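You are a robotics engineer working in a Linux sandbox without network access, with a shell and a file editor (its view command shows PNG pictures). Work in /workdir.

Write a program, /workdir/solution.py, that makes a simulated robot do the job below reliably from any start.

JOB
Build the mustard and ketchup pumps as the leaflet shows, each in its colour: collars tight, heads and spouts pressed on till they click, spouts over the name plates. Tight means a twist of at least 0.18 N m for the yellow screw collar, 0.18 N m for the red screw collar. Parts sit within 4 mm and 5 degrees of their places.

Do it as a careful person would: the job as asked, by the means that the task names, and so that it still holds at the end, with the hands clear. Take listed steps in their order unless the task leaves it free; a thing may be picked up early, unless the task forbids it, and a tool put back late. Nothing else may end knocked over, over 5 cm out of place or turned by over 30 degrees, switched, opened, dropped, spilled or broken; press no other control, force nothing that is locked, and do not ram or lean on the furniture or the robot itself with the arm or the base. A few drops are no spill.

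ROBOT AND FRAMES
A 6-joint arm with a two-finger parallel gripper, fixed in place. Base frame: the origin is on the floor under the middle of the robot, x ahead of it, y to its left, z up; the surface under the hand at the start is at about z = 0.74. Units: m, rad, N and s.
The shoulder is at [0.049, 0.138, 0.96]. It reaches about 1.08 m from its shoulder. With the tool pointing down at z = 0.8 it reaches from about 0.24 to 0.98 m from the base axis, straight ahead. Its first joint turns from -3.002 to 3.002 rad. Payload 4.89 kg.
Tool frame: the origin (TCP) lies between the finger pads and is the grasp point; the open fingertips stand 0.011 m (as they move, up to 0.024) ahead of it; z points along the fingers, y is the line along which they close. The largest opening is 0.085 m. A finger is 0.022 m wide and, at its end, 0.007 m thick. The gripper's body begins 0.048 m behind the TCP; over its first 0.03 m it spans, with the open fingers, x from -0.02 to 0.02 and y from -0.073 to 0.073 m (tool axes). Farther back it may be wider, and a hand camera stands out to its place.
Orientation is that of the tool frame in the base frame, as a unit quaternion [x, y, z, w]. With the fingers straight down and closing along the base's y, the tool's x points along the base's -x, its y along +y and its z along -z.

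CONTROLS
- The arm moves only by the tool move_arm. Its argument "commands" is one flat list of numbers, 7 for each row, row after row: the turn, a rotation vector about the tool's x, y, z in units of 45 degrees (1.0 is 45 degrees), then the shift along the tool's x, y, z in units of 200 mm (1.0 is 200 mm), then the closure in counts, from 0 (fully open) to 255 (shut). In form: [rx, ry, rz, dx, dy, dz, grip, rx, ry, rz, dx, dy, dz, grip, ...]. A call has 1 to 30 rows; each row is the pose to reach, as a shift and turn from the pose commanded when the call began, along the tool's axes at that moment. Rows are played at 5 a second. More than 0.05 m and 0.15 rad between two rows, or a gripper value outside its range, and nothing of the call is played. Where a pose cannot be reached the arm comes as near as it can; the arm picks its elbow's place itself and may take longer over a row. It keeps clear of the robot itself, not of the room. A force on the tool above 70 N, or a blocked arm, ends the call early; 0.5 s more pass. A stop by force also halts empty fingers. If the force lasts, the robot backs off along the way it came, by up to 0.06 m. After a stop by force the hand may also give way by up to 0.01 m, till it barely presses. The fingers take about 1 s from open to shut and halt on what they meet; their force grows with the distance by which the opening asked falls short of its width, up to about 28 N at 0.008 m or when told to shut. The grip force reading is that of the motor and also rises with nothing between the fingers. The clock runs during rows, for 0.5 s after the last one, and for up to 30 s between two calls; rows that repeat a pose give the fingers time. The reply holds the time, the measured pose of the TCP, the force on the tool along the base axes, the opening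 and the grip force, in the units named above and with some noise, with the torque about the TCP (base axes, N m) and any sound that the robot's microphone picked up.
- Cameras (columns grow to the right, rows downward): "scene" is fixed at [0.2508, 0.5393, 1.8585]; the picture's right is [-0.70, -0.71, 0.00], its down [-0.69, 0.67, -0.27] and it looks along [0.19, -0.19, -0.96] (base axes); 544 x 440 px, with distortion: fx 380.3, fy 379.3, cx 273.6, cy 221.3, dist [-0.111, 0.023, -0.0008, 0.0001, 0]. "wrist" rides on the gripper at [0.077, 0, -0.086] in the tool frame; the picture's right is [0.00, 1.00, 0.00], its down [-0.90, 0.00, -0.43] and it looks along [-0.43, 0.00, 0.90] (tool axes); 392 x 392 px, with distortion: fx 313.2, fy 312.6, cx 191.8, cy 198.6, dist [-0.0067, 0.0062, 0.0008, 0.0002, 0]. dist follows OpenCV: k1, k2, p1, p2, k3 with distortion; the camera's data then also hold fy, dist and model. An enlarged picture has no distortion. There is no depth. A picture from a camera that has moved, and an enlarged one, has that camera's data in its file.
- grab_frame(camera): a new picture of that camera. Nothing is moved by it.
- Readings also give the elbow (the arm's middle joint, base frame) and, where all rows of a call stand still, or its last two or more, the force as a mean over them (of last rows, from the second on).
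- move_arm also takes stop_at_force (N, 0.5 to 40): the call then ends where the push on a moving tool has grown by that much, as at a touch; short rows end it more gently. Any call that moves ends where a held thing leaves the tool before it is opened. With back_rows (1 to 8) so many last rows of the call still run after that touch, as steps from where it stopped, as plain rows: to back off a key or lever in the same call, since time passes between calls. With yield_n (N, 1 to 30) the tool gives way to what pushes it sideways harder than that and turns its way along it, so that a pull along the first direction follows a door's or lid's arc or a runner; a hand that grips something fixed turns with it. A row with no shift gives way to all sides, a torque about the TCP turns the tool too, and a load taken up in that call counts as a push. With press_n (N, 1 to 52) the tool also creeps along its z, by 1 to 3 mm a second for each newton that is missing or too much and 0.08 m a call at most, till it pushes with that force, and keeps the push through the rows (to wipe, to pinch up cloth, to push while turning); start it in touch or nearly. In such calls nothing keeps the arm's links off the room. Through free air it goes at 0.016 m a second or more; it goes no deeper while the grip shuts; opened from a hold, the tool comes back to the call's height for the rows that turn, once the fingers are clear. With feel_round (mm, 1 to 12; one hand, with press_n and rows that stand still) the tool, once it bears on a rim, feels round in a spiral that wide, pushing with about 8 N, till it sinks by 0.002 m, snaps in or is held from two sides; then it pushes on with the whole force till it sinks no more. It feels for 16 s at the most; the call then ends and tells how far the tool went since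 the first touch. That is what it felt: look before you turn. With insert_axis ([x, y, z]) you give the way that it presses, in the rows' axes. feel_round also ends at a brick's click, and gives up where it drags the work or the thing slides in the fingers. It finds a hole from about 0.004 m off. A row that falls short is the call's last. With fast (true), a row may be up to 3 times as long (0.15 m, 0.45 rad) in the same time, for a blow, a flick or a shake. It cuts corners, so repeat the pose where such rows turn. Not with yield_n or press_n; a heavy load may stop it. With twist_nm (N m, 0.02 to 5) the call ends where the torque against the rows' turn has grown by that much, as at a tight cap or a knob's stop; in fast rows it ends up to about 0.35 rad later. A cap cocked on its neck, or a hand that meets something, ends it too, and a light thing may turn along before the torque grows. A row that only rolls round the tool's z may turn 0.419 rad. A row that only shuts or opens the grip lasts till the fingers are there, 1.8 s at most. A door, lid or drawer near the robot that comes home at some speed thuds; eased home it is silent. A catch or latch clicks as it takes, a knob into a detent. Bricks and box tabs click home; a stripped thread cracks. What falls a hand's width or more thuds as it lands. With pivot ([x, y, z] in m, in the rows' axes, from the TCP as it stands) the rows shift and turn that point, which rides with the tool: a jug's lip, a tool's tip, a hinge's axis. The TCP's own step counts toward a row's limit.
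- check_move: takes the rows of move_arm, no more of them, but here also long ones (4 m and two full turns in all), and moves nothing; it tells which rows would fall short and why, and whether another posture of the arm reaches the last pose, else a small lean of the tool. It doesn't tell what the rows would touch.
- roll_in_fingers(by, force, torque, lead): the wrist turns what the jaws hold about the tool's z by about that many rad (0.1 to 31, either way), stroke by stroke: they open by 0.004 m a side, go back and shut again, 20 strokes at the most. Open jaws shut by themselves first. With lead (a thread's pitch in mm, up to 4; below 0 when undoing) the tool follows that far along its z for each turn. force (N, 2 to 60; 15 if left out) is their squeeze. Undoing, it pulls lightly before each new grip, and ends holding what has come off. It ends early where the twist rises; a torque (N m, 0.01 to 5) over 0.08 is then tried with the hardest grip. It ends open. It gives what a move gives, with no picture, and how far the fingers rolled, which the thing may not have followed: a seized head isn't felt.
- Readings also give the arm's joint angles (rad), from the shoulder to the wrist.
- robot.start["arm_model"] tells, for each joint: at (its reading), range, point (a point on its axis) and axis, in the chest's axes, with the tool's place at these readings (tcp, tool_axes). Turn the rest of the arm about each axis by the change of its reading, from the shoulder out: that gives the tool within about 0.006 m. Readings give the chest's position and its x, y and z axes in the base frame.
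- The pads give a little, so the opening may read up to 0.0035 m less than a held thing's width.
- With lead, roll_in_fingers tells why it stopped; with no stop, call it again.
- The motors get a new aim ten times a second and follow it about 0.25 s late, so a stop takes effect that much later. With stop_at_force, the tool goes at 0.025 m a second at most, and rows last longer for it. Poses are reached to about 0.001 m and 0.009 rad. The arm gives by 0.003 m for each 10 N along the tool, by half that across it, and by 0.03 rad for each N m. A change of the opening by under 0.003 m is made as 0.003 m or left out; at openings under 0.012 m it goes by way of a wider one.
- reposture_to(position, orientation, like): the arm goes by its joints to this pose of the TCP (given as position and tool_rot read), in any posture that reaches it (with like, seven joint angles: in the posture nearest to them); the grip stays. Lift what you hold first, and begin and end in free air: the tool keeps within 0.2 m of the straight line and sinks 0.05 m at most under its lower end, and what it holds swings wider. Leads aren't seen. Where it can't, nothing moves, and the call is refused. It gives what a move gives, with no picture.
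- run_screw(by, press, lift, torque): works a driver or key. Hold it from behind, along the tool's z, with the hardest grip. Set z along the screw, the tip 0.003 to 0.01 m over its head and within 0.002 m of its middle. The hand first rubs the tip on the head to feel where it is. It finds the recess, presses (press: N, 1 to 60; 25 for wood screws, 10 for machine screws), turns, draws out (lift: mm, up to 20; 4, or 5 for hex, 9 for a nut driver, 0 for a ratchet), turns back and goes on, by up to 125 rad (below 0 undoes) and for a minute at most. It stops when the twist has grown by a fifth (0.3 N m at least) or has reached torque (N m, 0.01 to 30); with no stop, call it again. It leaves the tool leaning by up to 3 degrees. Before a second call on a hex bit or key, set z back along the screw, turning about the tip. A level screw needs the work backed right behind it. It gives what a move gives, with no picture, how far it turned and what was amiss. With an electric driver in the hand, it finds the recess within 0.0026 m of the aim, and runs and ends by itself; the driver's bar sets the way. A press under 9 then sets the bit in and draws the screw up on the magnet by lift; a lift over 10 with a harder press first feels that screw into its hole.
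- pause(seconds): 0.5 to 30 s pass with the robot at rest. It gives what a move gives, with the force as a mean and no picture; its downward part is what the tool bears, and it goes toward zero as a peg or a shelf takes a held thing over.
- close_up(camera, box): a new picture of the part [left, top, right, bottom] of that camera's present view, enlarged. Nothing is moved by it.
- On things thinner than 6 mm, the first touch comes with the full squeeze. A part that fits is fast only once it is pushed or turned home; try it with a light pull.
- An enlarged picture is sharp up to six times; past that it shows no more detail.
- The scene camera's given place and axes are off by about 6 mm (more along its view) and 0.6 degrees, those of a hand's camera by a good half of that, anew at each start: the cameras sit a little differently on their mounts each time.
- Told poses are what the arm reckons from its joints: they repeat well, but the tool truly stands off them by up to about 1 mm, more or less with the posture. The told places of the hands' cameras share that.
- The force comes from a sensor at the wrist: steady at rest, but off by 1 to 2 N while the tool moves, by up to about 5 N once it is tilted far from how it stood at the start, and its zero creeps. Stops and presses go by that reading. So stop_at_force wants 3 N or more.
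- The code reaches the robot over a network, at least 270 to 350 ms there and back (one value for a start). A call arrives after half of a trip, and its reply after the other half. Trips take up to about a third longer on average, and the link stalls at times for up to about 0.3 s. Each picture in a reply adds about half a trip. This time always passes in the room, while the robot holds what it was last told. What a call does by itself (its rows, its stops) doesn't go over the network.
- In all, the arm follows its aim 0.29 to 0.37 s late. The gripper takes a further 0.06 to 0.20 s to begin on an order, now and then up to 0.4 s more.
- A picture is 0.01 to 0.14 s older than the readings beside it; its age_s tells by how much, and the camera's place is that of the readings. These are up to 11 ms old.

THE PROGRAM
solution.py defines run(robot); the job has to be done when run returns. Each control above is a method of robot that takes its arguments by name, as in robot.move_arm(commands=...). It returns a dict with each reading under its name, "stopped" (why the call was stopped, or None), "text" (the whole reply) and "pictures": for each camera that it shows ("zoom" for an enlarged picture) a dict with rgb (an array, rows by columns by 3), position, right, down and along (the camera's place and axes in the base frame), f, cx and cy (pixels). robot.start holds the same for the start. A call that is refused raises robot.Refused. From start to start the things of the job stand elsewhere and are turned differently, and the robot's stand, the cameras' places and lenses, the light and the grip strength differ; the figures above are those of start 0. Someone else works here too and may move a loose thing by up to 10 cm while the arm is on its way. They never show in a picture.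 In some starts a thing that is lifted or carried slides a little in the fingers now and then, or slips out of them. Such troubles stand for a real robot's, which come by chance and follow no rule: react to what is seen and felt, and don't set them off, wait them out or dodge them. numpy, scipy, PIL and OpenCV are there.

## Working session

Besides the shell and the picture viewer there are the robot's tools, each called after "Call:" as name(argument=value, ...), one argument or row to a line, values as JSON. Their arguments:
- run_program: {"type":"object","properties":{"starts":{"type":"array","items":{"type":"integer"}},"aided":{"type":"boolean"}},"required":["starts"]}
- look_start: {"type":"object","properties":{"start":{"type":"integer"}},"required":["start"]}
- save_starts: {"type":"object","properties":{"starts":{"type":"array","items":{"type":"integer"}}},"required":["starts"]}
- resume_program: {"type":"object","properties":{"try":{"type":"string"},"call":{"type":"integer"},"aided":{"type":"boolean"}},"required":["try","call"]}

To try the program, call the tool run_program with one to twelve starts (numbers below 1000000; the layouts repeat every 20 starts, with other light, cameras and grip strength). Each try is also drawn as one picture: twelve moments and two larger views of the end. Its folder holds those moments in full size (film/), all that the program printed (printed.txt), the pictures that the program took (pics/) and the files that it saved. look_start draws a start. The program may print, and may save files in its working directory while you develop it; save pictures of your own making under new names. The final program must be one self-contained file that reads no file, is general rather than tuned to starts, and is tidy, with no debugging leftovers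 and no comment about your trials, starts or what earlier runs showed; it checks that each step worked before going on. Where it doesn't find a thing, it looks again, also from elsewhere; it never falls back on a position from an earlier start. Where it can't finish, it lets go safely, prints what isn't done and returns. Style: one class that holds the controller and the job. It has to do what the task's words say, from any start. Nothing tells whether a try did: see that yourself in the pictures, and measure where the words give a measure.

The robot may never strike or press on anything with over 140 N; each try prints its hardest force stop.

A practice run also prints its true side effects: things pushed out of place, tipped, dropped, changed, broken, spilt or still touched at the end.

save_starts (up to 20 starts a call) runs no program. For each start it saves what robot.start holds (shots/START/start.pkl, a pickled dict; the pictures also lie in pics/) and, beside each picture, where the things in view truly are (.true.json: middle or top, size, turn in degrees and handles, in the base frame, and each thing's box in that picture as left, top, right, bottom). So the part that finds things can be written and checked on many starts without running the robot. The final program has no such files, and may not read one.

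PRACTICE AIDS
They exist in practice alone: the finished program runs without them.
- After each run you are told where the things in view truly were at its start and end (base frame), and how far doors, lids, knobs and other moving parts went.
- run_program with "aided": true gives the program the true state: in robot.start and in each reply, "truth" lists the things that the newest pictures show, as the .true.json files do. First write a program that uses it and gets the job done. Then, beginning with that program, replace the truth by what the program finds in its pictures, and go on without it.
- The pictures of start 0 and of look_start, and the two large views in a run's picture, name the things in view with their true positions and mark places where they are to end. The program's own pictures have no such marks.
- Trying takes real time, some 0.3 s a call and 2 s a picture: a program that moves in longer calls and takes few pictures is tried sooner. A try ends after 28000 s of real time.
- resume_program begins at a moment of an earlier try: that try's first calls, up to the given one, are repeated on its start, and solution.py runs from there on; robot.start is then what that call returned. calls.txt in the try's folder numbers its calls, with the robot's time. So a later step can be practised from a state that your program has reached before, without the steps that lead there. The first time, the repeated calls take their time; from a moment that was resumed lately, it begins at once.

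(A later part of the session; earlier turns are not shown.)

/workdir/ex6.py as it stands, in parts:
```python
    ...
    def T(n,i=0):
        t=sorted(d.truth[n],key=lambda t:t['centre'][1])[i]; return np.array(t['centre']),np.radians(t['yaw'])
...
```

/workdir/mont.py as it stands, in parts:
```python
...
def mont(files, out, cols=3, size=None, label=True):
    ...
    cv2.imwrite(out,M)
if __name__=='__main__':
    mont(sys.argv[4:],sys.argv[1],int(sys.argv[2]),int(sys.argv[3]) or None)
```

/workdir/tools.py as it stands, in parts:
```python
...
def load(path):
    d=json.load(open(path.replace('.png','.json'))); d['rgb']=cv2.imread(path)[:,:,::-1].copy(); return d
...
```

View /workdir/v/a.png

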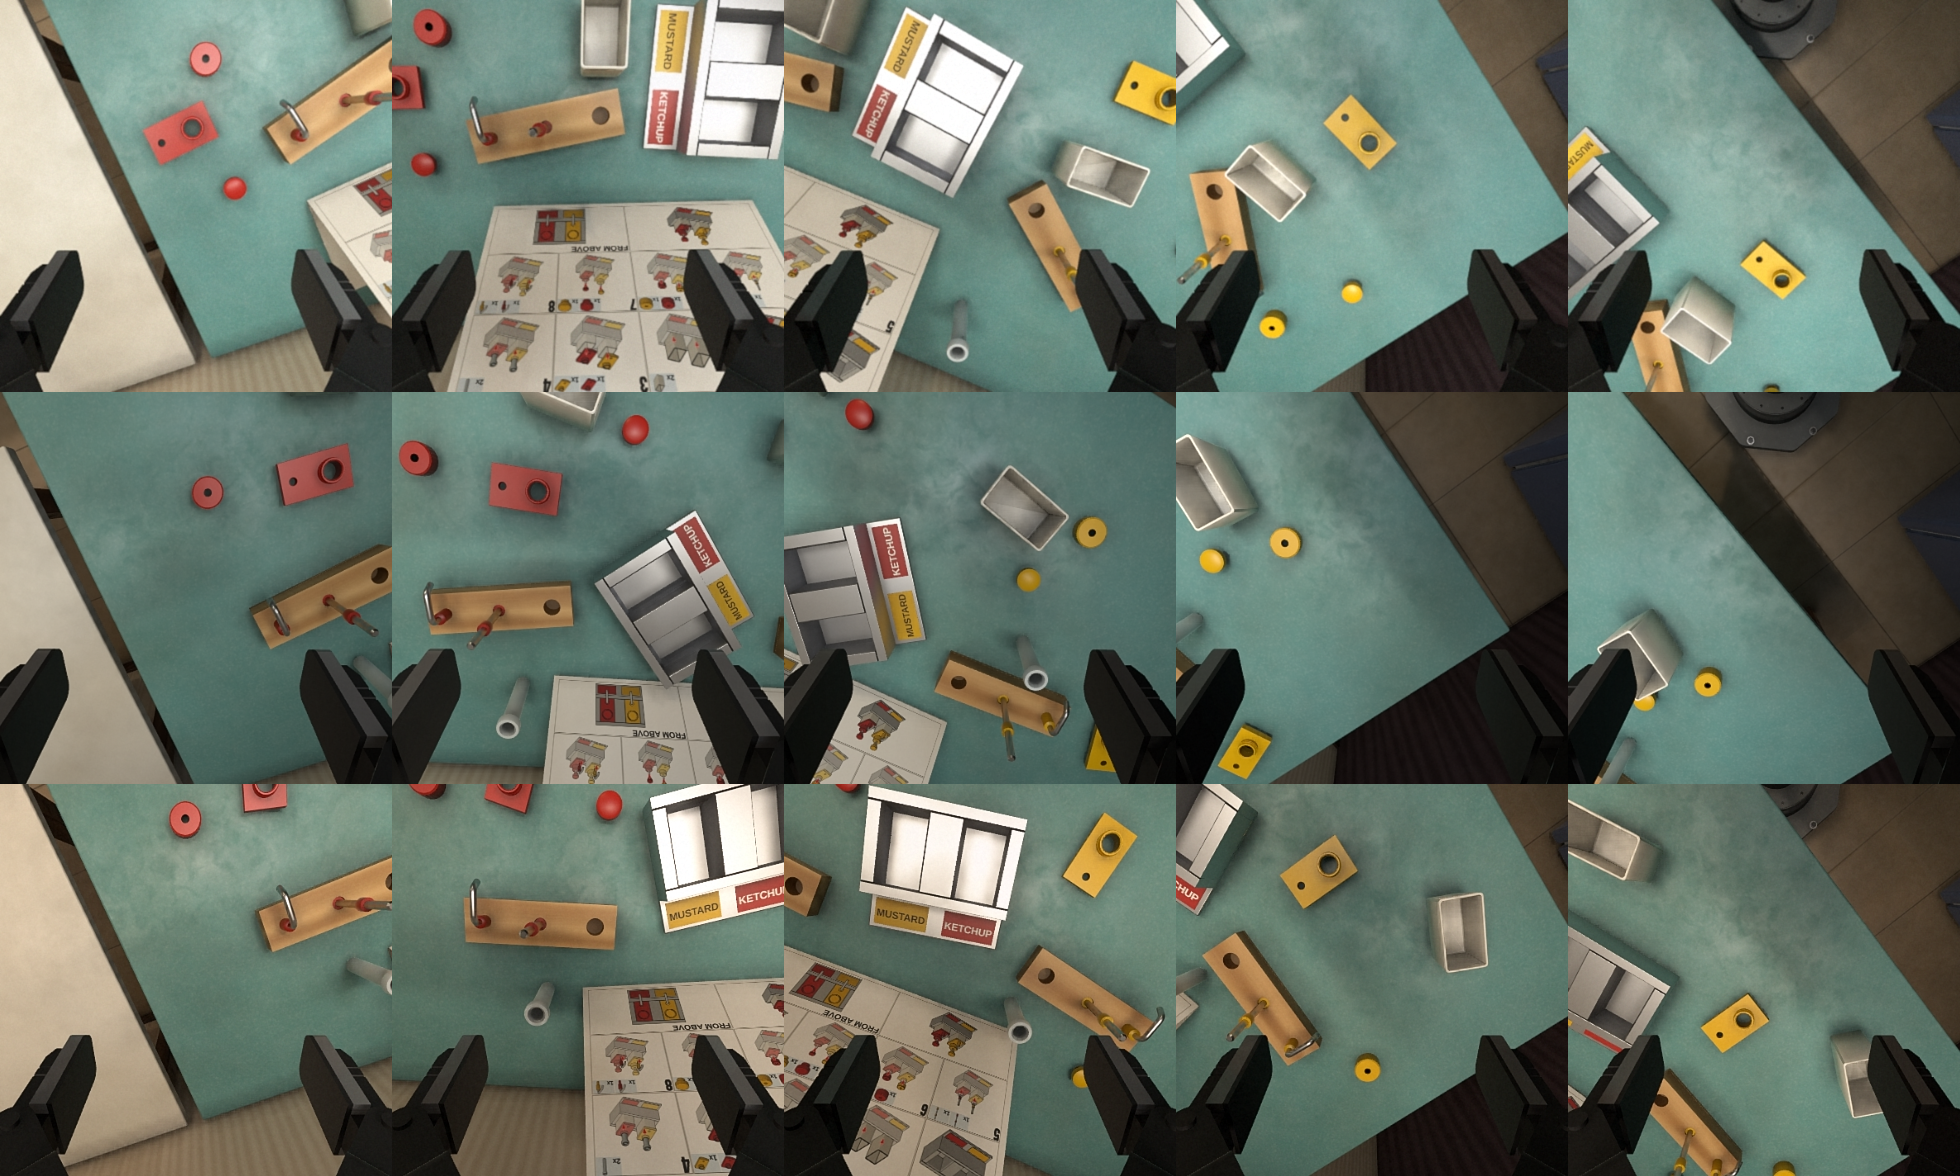

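View /workdir/v/b.png

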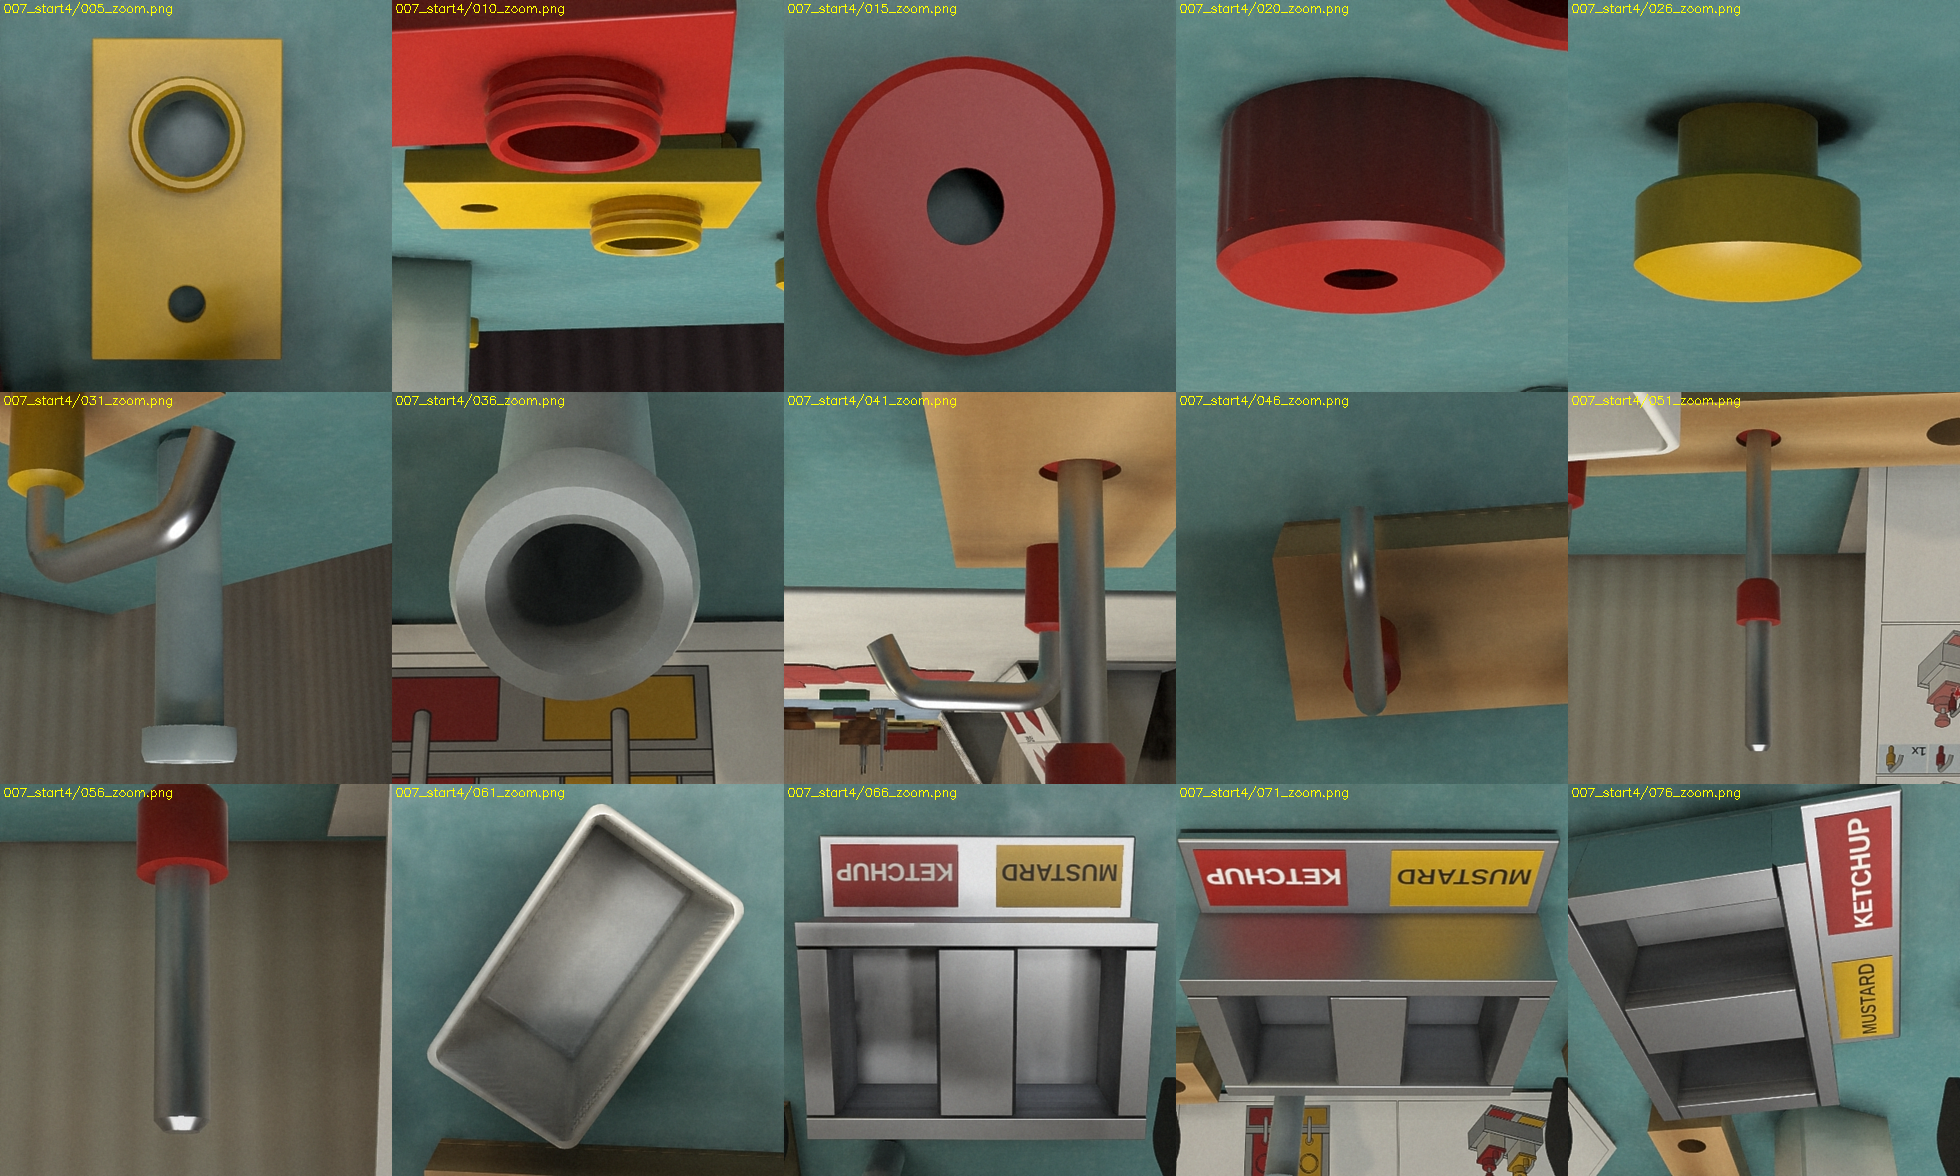

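```bash
cd /workdir && python3 - <<'E'
import pickle,numpy as np,json
d=pickle.load(open('runs/012_start101/rec.pkl','rb'))
r=d['rec'][2]; print({k:v for k,v in r['pic'].items() if k!='rgb'}); print(r['reading'])
r=d['rec'][9]; print({k:v for k,v in r['pic'].items() if k!='rgb'})
for s in (101,102,107,108,111,114,117,119):
    d=pickle.load(open(f'runs/012_start{s}/rec.pkl','rb')); w=d['start']['pictures']['wrist']
    print(s,d['truth'].get('pump leaflet'),d['truth']['pump stand'][0]['centre'], w['f'],np.subtract(w['position'],d['start']['position']),w['along'],d['start']['tool_rot'])
print(json.load(open('runs/007_start4/pics/005_zoom.json')))
E
cat ex2.py | head -60; cat runs/007_start4/printed.txt | head -40
```

```text
{'position': array([0.5876, 0.2822, 1.2278]), 'right': array([-0.4682,  0.8836, -0.0056]), 'down': array([0.8504, 0.4523, 0.2687]), 'along': array([ 0.24  ,  0.121 , -0.9633]), 'f': 313.2, 'cx': 191.8, 'cy': 198.6, 'fy': 312.6, 'dist': array([-0.0067,  0.0062,  0.0008,  0.0002,  0.    ]), 'model': 'radial', 'age_s': 0.035}
{'stopped': None, 'text': "t: 9.9\nposition: [0.6423, 0.3094, 1.1302]\ntool_rot: [-0.24, 0.967, -0.024, -0.083]\ncontact_force: [-0.1, -0.5, 0.3]\nwrist_torque: [0.09, -0.01, 0.0]\ngrip_width: 0.0852\ngripper_force: 0.0\njoint angles: [0.298, 0.492, 0.0, 0.949, 1.274, 1.611, -0.187]\nelbow: [0.2499, 0.0659, 1.3349]\njoints allow a turn about the tool's z of: [3.142, -2.793]\nchest position: [0.0001, 0.0001, 0.96]\nchest axes: [[1.0, 0.0001, 0.0], [-0.0001, 1.0, 0.0], [0.0, 0.0, 1.0]]", 't': 9.9, 'position': [0.6423, 0.3094, 1.1302], 'tool_rot': [-0.24, 0.967, -0.024, -0.083], 'contact_force': [-0.1, -0.5, 0.3], 'wrist_torque': [0.09, -0.01, 0.0], 'grip_width': 0.0852, 'gripper_force': 0.0, 'joint angles': [0.298, 0.492, 0.0, 0.949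, 1.274, 1.611, -0.187], 'elbow': [0.2499, 0.0659, 1.3349], "joints allow a turn about the tool's z of": [3.142, -2.793], 'chest position': [0.0001, 0.0001, 0.96], 'chest axes': [[1.0, 0.0001, 0.0], [-0.0001, 1.0, 0.0], [0.0, 0.0, 1.0]]}
{'position': array([0.5629, 0.2397, 1.047 ]), 'right': array([3.972e-01, 9.178e-01, 4.000e-04]), 'down': array([ 0.9043, -0.3915,  0.1703]), 'along': array([ 0.1564, -0.0672, -0.9854]), 'f': 438.4, 'cx': 197.8, 'cy': 193.5, 'age_s': 0.021}
101 [{'name': 'pump leaflet', 'centre': [0.893, 0.113, 0.873], 'size': [0.42, 0.193, 0.265], 'yaw': -86.0, 'tilt': 0, 'foot_top_z': [0.74, 1.005]}] [0.608, 0.219, 0.771] 313.2 [-0.0776  0.0006  0.0859] [ 0.43   -0.0011 -0.9029] [0.0, 1.0, 0.0, 0.0]
102 [{'name': 'pump leaflet', 'centre': [0.899, 0.122, 0.873], 'size': [0.42, 0.193, 0.265], 'yaw': -91.0, 'tilt': 0, 'foot_top_z': [0.74, 1.005]}] [0.657, 0.209, 0.771] 313.2 [-0.0778  0.0003  0.086 ] [ 4.311e-01  5.000e-04 -9.023e-01] [0.0, 1.0, 0.0, 0.0]
107 [{'name': 'pump leaflet', 'centre': [1.083, 0.078, 0.873], 'size': [0.42, 0.193, 0.265], 'yaw': -88.0, 'tilt': 0, 'foot_top_z': [0.74, 1.005]}] [0.845, 0.061, 0.771] 313.2 [-0.0765 -0.001   0.0856] [ 4.321e-01  7.000e-04 -9.018e-01] [0.0, 1.0, 0.0, 0.0]
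108 [{'name': 'pump leaflet', 'centre': [1.045, 0.21, 0.873], 'size': [0.42, 0.193, 0.265], 'yaw': -91.0, 'tilt': 0, 'foot_top_z': [0.74, 1.005]}] [0.794, 0.187, 0.771] 313.2 [-0.0758 -0.0002  0.086 ] [ 0.4291 -0.0034 -0.9032] [0.001, 1.0, -0.001, -0.001]
111 [{'name': 'pump leaflet', 'centre': [1.039, 0.137, 0.873], 'size': [0.42, 0.193, 0.265], 'yaw': -91.0, 'tilt': 0, 'foot_top_z': [0.74, 1.005]}] [0.728, 0.158, 0.771] 313.2 [-0.0761  0.001   0.0858] [ 0.4293  0.0015 -0.9032] [-0.001, 1.0, 0.0, 0.0]
114 [{'name': 'pump leaflet', 'centre': [0.874, 0.25, 0.873], 'size': [0.42, 0.193, 0.265], 'yaw': -84.0, 'tilt': 0, 'foot_top_z': [0.74, 1.005]}] [0.592, 0.222, 0.771] 313.2 [-0.0776 -0.0008  0.0859] [ 4.333e-01  1.000e-04 -9.012e-01] [0.0, 1.0, -0.001, 0.0]
117 [{'name': 'pump leaflet', 'centre': [0.926, 0.155, 0.873], 'size': [0.42, 0.193, 0.265], 'yaw': -94.0, 'tilt': 0, 'foot_top_z': [0.74, 1.005]}] [0.52, 0.222, 0.771] 313.2 [-0.0758  0.0004  0.082 ] [ 0.4312 -0.0029 -0.9022] [0.001, 1.0, 0.0, 0.0]
119 [{'name': 'pump leaflet', 'centre': [1.034, 0.183, 0.873], 'size': [0.42, 0.193, 0.265], 'yaw': -94.0, 'tilt': 0, 'foot_top_z': [0.74, 1.005]}] [0.778, 0.153, 0.771] 313.2 [-0.0775 -0.0008  0.0857] [ 4.284e-01  3.000e-04 -9.036e-01] [0.0, 1.0, 0.0, 0.0]
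{'position': [0.4591, 0.1954, 0.9746], 'right': [0.2544, 0.9671, 0.0015], 'down': [0.9671, -0.2544, 0.0003], 'along': [0.0007, 0.0013, -1.0], 'f': 717.1, 'cx': 196.6, 'cy': 197.5, 'age_s': 0.112}
def run(robot):
    d = Dev(robot)
    def view(P, yaw, pitch, dist, half):
        p,R = d.aim(P,np.radians(yaw),np.radians(pitch),dist)
        if ik(p,R) is None or ik([p[0],p[1],max(p[2],1.0)],R) is None: print('skip',P,yaw,pitch); return
        d.go([d.p[0],d.p[1],max(d.p[2],1.0)])
        d.go([p[0],p[1],max(p[2],1.0)],R)
        r=d.go(p,R,hold=3)
        d.zoom_at(P,half)
    T=lambda n,i=0: np.array(sorted(d.truth[n],key=lambda t:t['centre'][1])[i]['centre'])
    pl=T('yellow pump plate'); 
    view(pl,-15,90,0.22,0.06)
    view(pl,75,15,0.25,0.06)
    view(pl,0,25,0.2,0.04)
    view(T('red screw collar'),-15,90,0.2,0.03)
    view(T('red screw collar'),-60,20,0.22,0.03)
    view(T("yellow pump head"),100,15,0.22,0.03)
    view(T('pump barrel',1),45,15,0.28,0.07)
    view(T('pump barrel',0)+[0,0,0.06],0,65,0.2,0.025)
    view(T('red spout'),-86,10,0.28,0.06)
    view(T('red spout'),0,65,0.22,0.06)
    view(T('red plunger')+[0,0,0.015],0,15,0.3,0.075)
    view(T('red plunger')+[0,0,0.05],0,15,0.22,0.035)
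    view(T('sauce well',1)+[0,0,0.045],0,80,0.22,0.06)
    view(T('pump stand'),0,80,0.33,0.12)
    view(T('pump stand'),0,40,0.33,0.12)
    view(T('pump stand'),80,45,0.33,0.12)
skip [0.459 0.197 0.755] 0 25
```

```bash
cd /workdir && python3 - <<'E'
import pickle,numpy as np,json
from scipy.spatial.transform import Rotation as Rot
np.set_printoptions(precision=2,suppress=True,linewidth=200)
for s in (101,102,117):
    d=pickle.load(open(f'runs/012_start{s}/rec.pkl','rb'))
    L=[(d['start']['pictures']['wrist'],d['start'])]+[(r['pic'],r['reading']) for r in d['rec'] if r['tag']=='survey']
    for w,r in L:
        R=Rot.from_quat(r['tool_rot']).as_matrix(); A=np.array([w['right'],w['down'],w['along']]).T
        N=np.array([[0,1,0],[-.903,0,-.43],[-.43,0,.903]]).T
        print(s,R.T@(w['position']-r['position'])*1000,np.degrees(Rot.from_matrix(N.T@R.T@A).as_rotvec()))
for s in range(20):
    d=pickle.load(open(f'shots/{s}/start.pkl','rb')); w=d['pictures']['wrist']; r=d
    R=Rot.from_quat(r['tool_rot']).as_matrix(); A=np.array([w['right'],w['down'],w['along']]).T
    print(s,R.T@(w['position']-r['position'])*1000,np.degrees(Rot.from_matrix(N.T@R.T@A).as_rotvec()),w['f'],w['cx'],w['cy'],w['dist'])
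E
```

```text
101 [ 77.6   0.6 -85.9] [-0.   -0.06  0.06]
101 [ 78.36   0.75 -86.22] [-0.16 -0.11  0.05]
101 [ 77.09   0.68 -85.82] [-0.05 -0.06  0.13]
101 [ 76.95   0.93 -85.65] [-0.03  0.05  0.01]
101 [ 76.69   0.77 -85.74] [-0.04  0.05  0.07]
101 [ 76.57   1.09 -86.12] [ 0.1  -0.06  0.07]
101 [ 77.57   0.98 -85.63] [-0.02 -0.13 -0.02]
101 [ 77.31   0.08 -85.91] [0.04 0.09 0.06]
102 [ 77.8   0.3 -86. ] [-0.07  0.03 -0.02]
102 [ 77.97  -0.39 -85.78] [-0.1   0.05 -0.03]
102 [ 77.27   0.27 -86.15] [0.07 0.14 0.06]
102 [ 77.93   0.14 -85.32] [-0.06  0.26  0.02]
102 [ 76.83   0.71 -85.9 ] [-0.01  0.08 -0.04]
102 [ 76.98   1.05 -85.73] [ 0.09 -0.05 -0.05]
102 [ 77.73   0.65 -85.49] [-0.09 -0.11 -0.21]
102 [ 77.63   0.38 -85.72] [ 0.02 -0.11 -0.12]
117 [ 75.8    0.25 -82.  ] [-0.08 -0.12 -0.04]
117 [ 75.98   0.21 -81.99] [-0.15 -0.1  -0.06]
117 [ 75.31   0.16 -81.62] [-0.08 -0.08  0.09]
117 [ 75.67   0.24 -82.03] [-0.   -0.11 -0.  ]
117 [ 75.14   0.34 -82.24] [ 0.03 -0.02  0.12]
117 [ 74.55   0.8  -82.32] [ 0.22 -0.1   0.04]
117 [ 75.5    0.77 -81.91] [-0.11 -0.3  -0.03]
117 [ 75.81   0.05 -82.75] [-0.04 -0.27 -0.04]
0 [ 76.   -0.1 -85.6] [ 0.   -0.08 -0.08] 313.2 191.8 198.6 [-0.01  0.01  0.    0.    0.  ]
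1 [ 77.1   0.5 -85.9] [-0.06  0.07 -0.09] 313.2 191.8 198.6 [-0.01  0.01  0.    0.    0.  ]
2 [ 75.8   -0.25 -85.9 ] [ 0.07 -0.08 -0.1 ] 313.2 191.8 198.6 [-0.01  0.01  0.    0.    0.  ]
3 [ 77.4   1.1 -85.9] [-0.07 -0.    0.05] 313.2 191.8 198.6 [-0.01  0.01  0.    0.    0.  ]
4 [ 76.5  -1.1 -85.7] [ 0.03 -0.01 -0.07] 313.2 191.8 198.6 [-0.01  0.01  0.    0.    0.  ]
5 [ 77.7  -0.3 -85.9] [-0.    0.02  0.03] 313.2 191.8 198.6 [-0.01  0.01  0.    0.    0.  ]
6 [ 75.9  -0.3 -85.9] [-0.07  0.05 -0.01] 313.2 191.8 198.6 [-0.01  0.01  0.    0.    0.  ]
7 [ 75.97   0.19 -85.95] [-0.11 -0.02 -0.05] 313.2 191.8 198.6 [-0.01  0.01  0.    0.    0.  ]
8 [ 77.    0.8 -85.6] [-0.02  0.03  0.04] 313.2 191.8 198.6 [-0.01  0.01  0.    0.    0.  ]
9 [ 77.23   0.9  -85.95] [-0.04  0.06  0.01] 313.2 191.8 198.6 [-0.01  0.01  0.    0.    0.  ]
10 [ 77.7   -1.06 -85.9 ] [ 0.06 -0.06 -0.13] 313.2 191.8 198.6 [-0.01  0.01  0.    0.    0.  ]
11 [ 77.27   1.   -85.75] [-0.06 -0.02  0.08] 313.2 191.8 198.6 [-0.01  0.01  0.    0.    0.  ]
12 [ 76.47   0.8  -85.75] [-0.    0.01 -0.06] 313.2 191.8 198.6 [-0.01  0.01  0.    0.    0.  ]
13 [ 76.1  -0.8 -85.7] [-0.    0.06  0.09] 313.2 191.8 198.6 [-0.01  0.01  0.    0.    0.  ]
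14 [ 77.07  -0.95 -85.75] [-0.1  -0.04  0.11] 313.2 191.8 198.6 [-0.01  0.01  0.    0.    0.  ]
15 [ 77.4   0.6 -85.9] [-0.02 -0.03 -0.05] 313.2 191.8 198.6 [-0.01  0.01  0.    0.    0.  ]
16 [ 76.2    0.25 -86.  ] [-0.04 -0.08  0.14] 313.2 191.8 198.6 [-0.01  0.01  0.    0.    0.  ]
17 [ 76.8   1.  -85.8] [-0.09  0.01  0.04] 313.2 191.8 198.6 [-0.01  0.01  0.    0.    0.  ]
18 [ 77.53   0.5  -85.16] [ 0.07  0.   -0.04] 313.2 191.8 198.6 [-0.01  0.01  0.    0.    0.  ]
19 [ 77.5   0.9 -85.6] [-0.02 -0.01  0.06] 313.2 191.8 198.6 [-0.01  0.01  0.    0.    0.  ]
```

```bash
mkdir -p /workdir/src && cd /workdir && cat > src/a_head.py <<'E'
"""Builds the mustard and ketchup pumps on their stand, guided by the wrist camera.

Shapes are given in mm, in the frame of each thing (origin in the middle of its foot, z up).
Everything else is in metres and radians; poses are 4 x 4 matrices in the base frame.
"""
from types import SimpleNamespace

import cv2
import numpy as np
from scipy.spatial.transform import Rotation

MM = 0.001
DEG = np.pi / 180
TABLE = 0.74
UP = np.array([0.0, 0.0, 1.0])


def ring(z, diameter, y=0):
    """Points and tangents of a level circle."""
    angle = np.linspace(0, 2 * np.pi, int(20 + diameter), endpoint=False)
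    cos, sin, zero = np.cos(angle), np.sin(angle), 0 * angle
    return np.c_[diameter / 2 * cos, y + diameter / 2 * sin, z + zero, -sin, cos, zero]


def line(start, end):
    """Points and tangents of a straight edge, short of its corners."""
    way = np.subtract(end, start)
    length = np.linalg.norm(way)
    along = np.linspace(3 / length, 1 - 3 / length, int(2 * np.sqrt(length)))
    return np.c_[start + along[:, None] * way, np.tile(way / length, (len(along), 1))]


def outline(*corners):
    return np.vstack([line(a, b) for a, b in zip(corners, corners[1:] + corners[:1])])


def oblong(z, width, length, x=0, y=0):
    return outline(*[(x + i * width / 2, y + j * length / 2, z)
                     for i, j in ((-1, -1), (1, -1), (1, 1), (-1, 1))])


def box(z0, z1, width, length, x=0, y=0, corner=0):
    return np.array([x, y, (z0 + z1) / 2, width / 2, length / 2, (z1 - z0) / 2, corner]) * MM


def drum(z0, z1, diameter, y=0):
    return box(z0, z1, diameter, diameter, 0, y, diameter / 2)


def shape(edges, solids, tubes=()):
    """Edges and the outlines of tubes are what a picture shows; solids hide and collide."""
    return SimpleNamespace(edges=edges, solids=np.array(solids), tubes=tubes)


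SHAPES = {
    'stand': shape(
        [oblong(62, 200, 128, 0, 25.5), oblong(62, 62, 102, -52, 26), oblong(62, 62, 102, 52, 26),
         oblong(4, 82, 40, -53, -63.5), oblong(4, 82, 40, 53, -63.5)],
        [box(0, 62, 200, 128, 0, 25.5), box(0, 4, 200, 52, 0, -63.5)]),
    'leaflet': shape(
        [outline((-210, -96, 0), (210, -96, 0), (210, 0, 265), (-210, 0, 265))],
        [box(z, z + 33, 420, 193 * (1 - z / 265)) for z in range(0, 264, 33)]),
    'block': shape([oblong(34, 220, 64)], [box(0, 34, 220, 64)]),
    'well': shape([oblong(95, 56, 96), oblong(95, 51, 91)], [box(0, 95, 56, 96, corner=4)]),
    'plate': shape(
        [oblong(18, 58, 98), ring(18, 11.5, -32), ring(30, 31, 20), ring(30, 27, 20)],
        [box(8, 18, 58, 98), box(0, 8, 48, 88), drum(18, 29, 33, 20)]),
    'barrel': shape(
        [ring(119, 31.5), ring(119, 23), ring(108, 31.5), ring(0, 24)],
        [drum(108, 119, 31.5), drum(0, 108, 24)],
        [((0, 0, 5), (0, 0, 108), 24)]),
    'plunger': shape(
        [ring(152, 6), ring(150, 10), ring(104, 17), ring(26, 17), ring(0, 17)],
        [drum(0, 26, 17), drum(26, 150, 10), drum(90, 104, 17)],
        [((0, 0, 104), (0, 0, 150), 10), ((0, 0, 26), (0, 0, 87), 10), ((0, 0, 0), (0, 0, 26), 17),
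         ((0, 0, 90), (0, 0, 104), 17)]),
    'collar': shape(
        [ring(24, 40), ring(24, 11.3), ring(22, 44), ring(0, 44)],
        [drum(0, 22, 44), drum(22, 24, 40)],
        [((0, 0, 0), (0, 0, 22), 44)]),
    'head': shape(
        [ring(21, 35), ring(11, 35), ring(0, 22)],
        [drum(11, 21, 35), drum(0, 11, 22), drum(21, 25, 24)],
        [((0, 0, 11), (0, 0, 21), 35)]),
    'spout': shape(
        [ring(24, 18), ring(50, 18)],
        [drum(24, 50, 18), drum(0, 76, 9), box(62, 76, 9, 50, 0, -25)],
        [((0, 0, 24), (0, 0, 50), 18), ((0, -6, 71), (0, -42, 71), 9)]),
}


def pose(position=(0, 0, 0), turn=(0, 0, 0)):
    """A pose from a position and a rotation vector."""
    matrix = np.eye(4)
    matrix[:3, :3] = Rotation.from_rotvec(turn).as_matrix()
    matrix[:3, 3] = position
    return matrix


def standing(x, y, z, yaw):
    return pose((x, y, z), (0, 0, yaw))


def carried(frame, points):
    """Points of a frame (or of a stack of frames), in the coordinates of its parent."""
    return points @ np.swapaxes(frame[..., :3, :3], -1, -2) + frame[..., None, :3, 3]


def unit(vectors):
    return vectors / np.maximum(np.linalg.norm(vectors, axis=-1, keepdims=True), 1e-9)


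def distance_to(solids, frame, points):
    """Signed distance from points to the nearest of some upright, rounded prisms."""
    local = (points - frame[:3, 3]) @ frame[:3, :3]
    nearest = np.inf
    for solid in solids:
        x, y, z = np.moveaxis(np.abs(local - solid[:3]) - solid[3:6], -1, 0)
        x, y = x + solid[6], y + solid[6]
        side = np.hypot(np.maximum(x, 0), np.maximum(y, 0)) + np.minimum(np.maximum(x, y), 0) - solid[6]
        whole = np.hypot(np.maximum(side, 0), np.maximum(z, 0)) + np.minimum(np.maximum(side, z), 0)
        nearest = np.minimum(nearest, whole)
    return nearest
E
cat > fitdev.py <<'E'
exec(open('/workdir/src/a_head.py').read())
import pickle
np.set_printoptions(precision=2,suppress=True,linewidth=200)
class F:
    def __init__(s): s.mount=np.eye(4)
    def view(s,p):
        cam=np.eye(4); cam[:3,:3]=Rotation.from_matrix(np.array([p['right'],p['down'],p['along']]).T).as_matrix(); cam[:3,3]=p['position']
        return SimpleNamespace(image=cv2.GaussianBlur(p['rgb'].astype(np.float32),(0,0),0.7),camera=cam,focal=np.array([p['f'],p.get('fy',p['f'])]),centre=np.array([p['cx'],p['cy']]),dist=p.get('dist',np.zeros(5)),rgb=p['rgb'])
    def project(s,v,P):
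        c=v.camera@s.mount; q=(P-c[:3,3])@c[:3,:3]; xy=q[...,:2]/np.maximum(q[...,2:],1e-3)
        k1,k2,p1,p2,k3=v.dist; r=(xy**2).sum(-1,keepdims=True).clip(0,2)
        xy=xy*(1+r*(k1+r*(k2+r*k3))+2*(xy@[p2,p1])[...,None])+r*[p2,p1]
        return (xy*v.focal+v.centre).astype(np.float32)
    def sample(s,v,P,image=None):
        uv=s.project(v,P).reshape(len(P),-1,2)
        out=cv2.remap(v.image if image is None else image,uv,None,cv2.INTER_LINEAR,borderMode=cv2.BORDER_REPLICATE)
        return out.reshape(P.shape[:-1]+(-1,))
    def contour(s,kind,T,v,others=()):
        sh=SHAPES[kind]; eye=(v.camera@s.mount)[:3,3]; le=(eye-T[:3,3])@T[:3,:3]/MM
        E=list(sh.edges)
        for a,b,d in sh.tubes:
            ax=unit(np.subtract(b,a)); to=le-a; to=to-ax*(to@ax); k=d/2/max(np.linalg.norm(to),d); to=unit(to)
            for sg in(-1,1):
                off=d/2*(sg*np.sqrt(1-k*k)*np.cross(ax,to)+k*to); E.append(line(a+off,b+off))
        ids=np.concatenate([np.full(len(e),i) for i,e in enumerate(E)]); E=np.vstack(E)
        P=carried(T,E[:,:3]*MM); t=E[:,3:]@T[:3,:3].T
        ray=unit(eye-P); R=P[:,None]+ray[:,None]*np.geomspace(0.002,0.2,28)[:,None]
        ok=distance_to(sh.solids,T,R).min(1)>-0.4*MM
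        for so,To in others: ok&=distance_to(so,To,R).min(1)>1*MM
        uv=s.project(v,P); ok&=((uv>4)&(uv<np.array(v.image.shape[1::-1])-5)).all(1)
        n=np.cross(ray,t); ok&=np.linalg.norm(n,axis=1)>0.25
        return P[ok],t[ok],unit(n[ok]),ids[ok]
    def offsets(s,v,P,t,n,blur):
        eye=(v.camera@s.mount)[:3,3]; px=np.linalg.norm(P-eye,axis=1).mean()/v.focal[0]
        blur=max(blur,0.8*px); step=max(px/2,blur/8); a=np.arange(-int(3*blur/step)-2,int(3*blur/step)+3)*step
        along=np.linspace(-1,1,5)*max(0.6*MM,1.5*px)
        G=P[:,None,None]+a[:,None,None]*n[:,None,None]+along[:,None]*t[:,None,None]
        prof=s.sample(v,G).mean(2)
        D=np.linalg.norm(prof[:,2:]-prof[:,:-2],axis=2)*max(px/step,1)/2
        l,m,r=D[:,:-2],D[:,1:-1],D[:,2:]
        at=a[2:-2]+step*0.5*(r-l)/np.maximum(2*m-l-r,1e-6)
        w=((m>l)&(m>=r))*m**2/(m**2+3.0**2)*(m/D.max(1,keepdims=True).clip(1e-6))**0.3*np.exp(-0.5*(at/blur)**2)
        k=w.argmax(1); i=np.arange(len(P))
        return at[i,k].clip(-3*blur,3*blur),w[i,k]
    def refine(s,kind,T,views,spread,mount_spread=np.full(6,1e-7),blurs=(2,1.4,1,0.7,0.5,0.4,0.3,0.3),others=()):
        prior=1/np.r_[spread,mount_spread]**2; moved=np.zeros(12)
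        for blur in blurs:
            H=np.diag(prior); g=-prior*moved; W=[]; st=[]
            for v in views:
                P,t,n,ids=s.contour(kind,T,v,others)
                if not len(P): continue
                e,w=s.offsets(v,P,t,n,blur*MM); c=v.camera@s.mount
                J=np.c_[n,np.cross(P-T[:3,3],n),-n@c[:3,:3],-np.cross(P-c[:3,3],n)@c[:3,:3]]
                k=w/(1.5*MM)**2; H+=J.T@(J*k[:,None]); g+=J.T@(k*e); W.append(w)
                st.append((ids,e*np.sign((np.cross(t,T[:3,2])*n).sum(1)+1e-9),w,P,n))
            d=np.linalg.solve(H,g); moved+=d
            T=pose(T[:3,3]+d[:3],d[3:6])@pose(-T[:3,3])@T; s.mount=s.mount@pose(d[6:9],d[9:])
        s.stats=st
        return T,np.concatenate(W).mean()
    def draw(s,v,items,scale=2):
        im=cv2.resize(np.ascontiguousarray(v.rgb[:,:,::-1]),None,fx=scale,fy=scale,interpolation=cv2.INTER_CUBIC)
        for kind,T in items:
            P,t,n,ids=s.contour(kind,T,v)
            for u in (s.project(v,P)+0.5)*scale-0.5: cv2.circle(im,tuple(np.round(u*16).astype(int)),16,(255,0,255),-1,cv2.LINE_AA,4)
        return im
def tpose(t):
    a=t['yaw']*DEG; T=standing(t['centre'][0],t['centre'][1],t['foot_top_z'][0],a)
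    if 'spout' in t['name']: T=T@pose((0,0.024,0))
    return T
def kind_of(n): return {'pump stand':'stand'}.get(n,n.split()[-1])
def mvec(M): return np.r_[M[:3,3]*1000,Rotation.from_matrix(M[:3,:3]).as_rotvec()/DEG]
if __name__=='__main__':
    from mont import mont
    for S in (101,102,107,108,111,114,117,119):
        d=pickle.load(open(f'runs/012_start{S}/rec.pkl','rb')); f=F()
        V=[f.view(r['pic']) for r in d['rec'] if r['tag']=='stand']; T0=tpose(d['truth']['pump stand'][0])
        T,q=f.refine('stand',T0,V,[.01,.01,1e-4,1e-4,1e-4,.03],[.004]*3+[.008]*3,blurs=(4,4,3,3,2,2,1.4,1,1,.7,.7,.5,.5,.5))
        print(S,len(V),round(q,2),mvec(f.mount),mvec(np.linalg.inv(T0)@T))
        if S==101: mont([f.draw(v,[('stand',T)]) for v in V[:4]],'v/a.png',2,None)
E
python3 fitdev.py
```

```text
101 5 0.67 [ 0.82  1.5  -7.14  0.25  0.27  0.25] [-0.87  0.34 -0.04 -0.   -0.   -0.27]
102 5 0.71 [-0.92 -5.84 -0.06 -0.1   0.29 -0.11] [ 0.71  0.64 -0.02 -0.   -0.   -0.05]
107 5 0.7 [-0.26  2.26 -4.46 -0.2   0.16  0.22] [ 0.59  0.56  0.01 -0.   -0.   -0.31]
108 5 0.69 [ 2.26  0.44  6.76 -0.03  0.2  -0.45] [ 0.89  0.85  0.03  0.   -0.   -0.12]
111 5 0.71 [ 3.31 -2.18 -0.03 -0.25  0.05  0.1 ] [-1.4   0.16  0.   -0.    0.   -0.32]
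114 5 0.71 [-2.45 -1.58 -9.05 -0.23 -0.18 -0.14] [-0.81  0.2  -0.02  0.    0.   -0.05]
117 5 0.72 [  1.69  -1.96 -13.62  -0.54   0.58  -0.04] [-0.96  0.82 -0.02 -0.    0.    0.1 ]
119 5 0.54 [-7.87  6.4  -1.33  0.54  0.34  0.24] [ 0.12 -1.54 -0.02 -0.    0.   -0.43]
```

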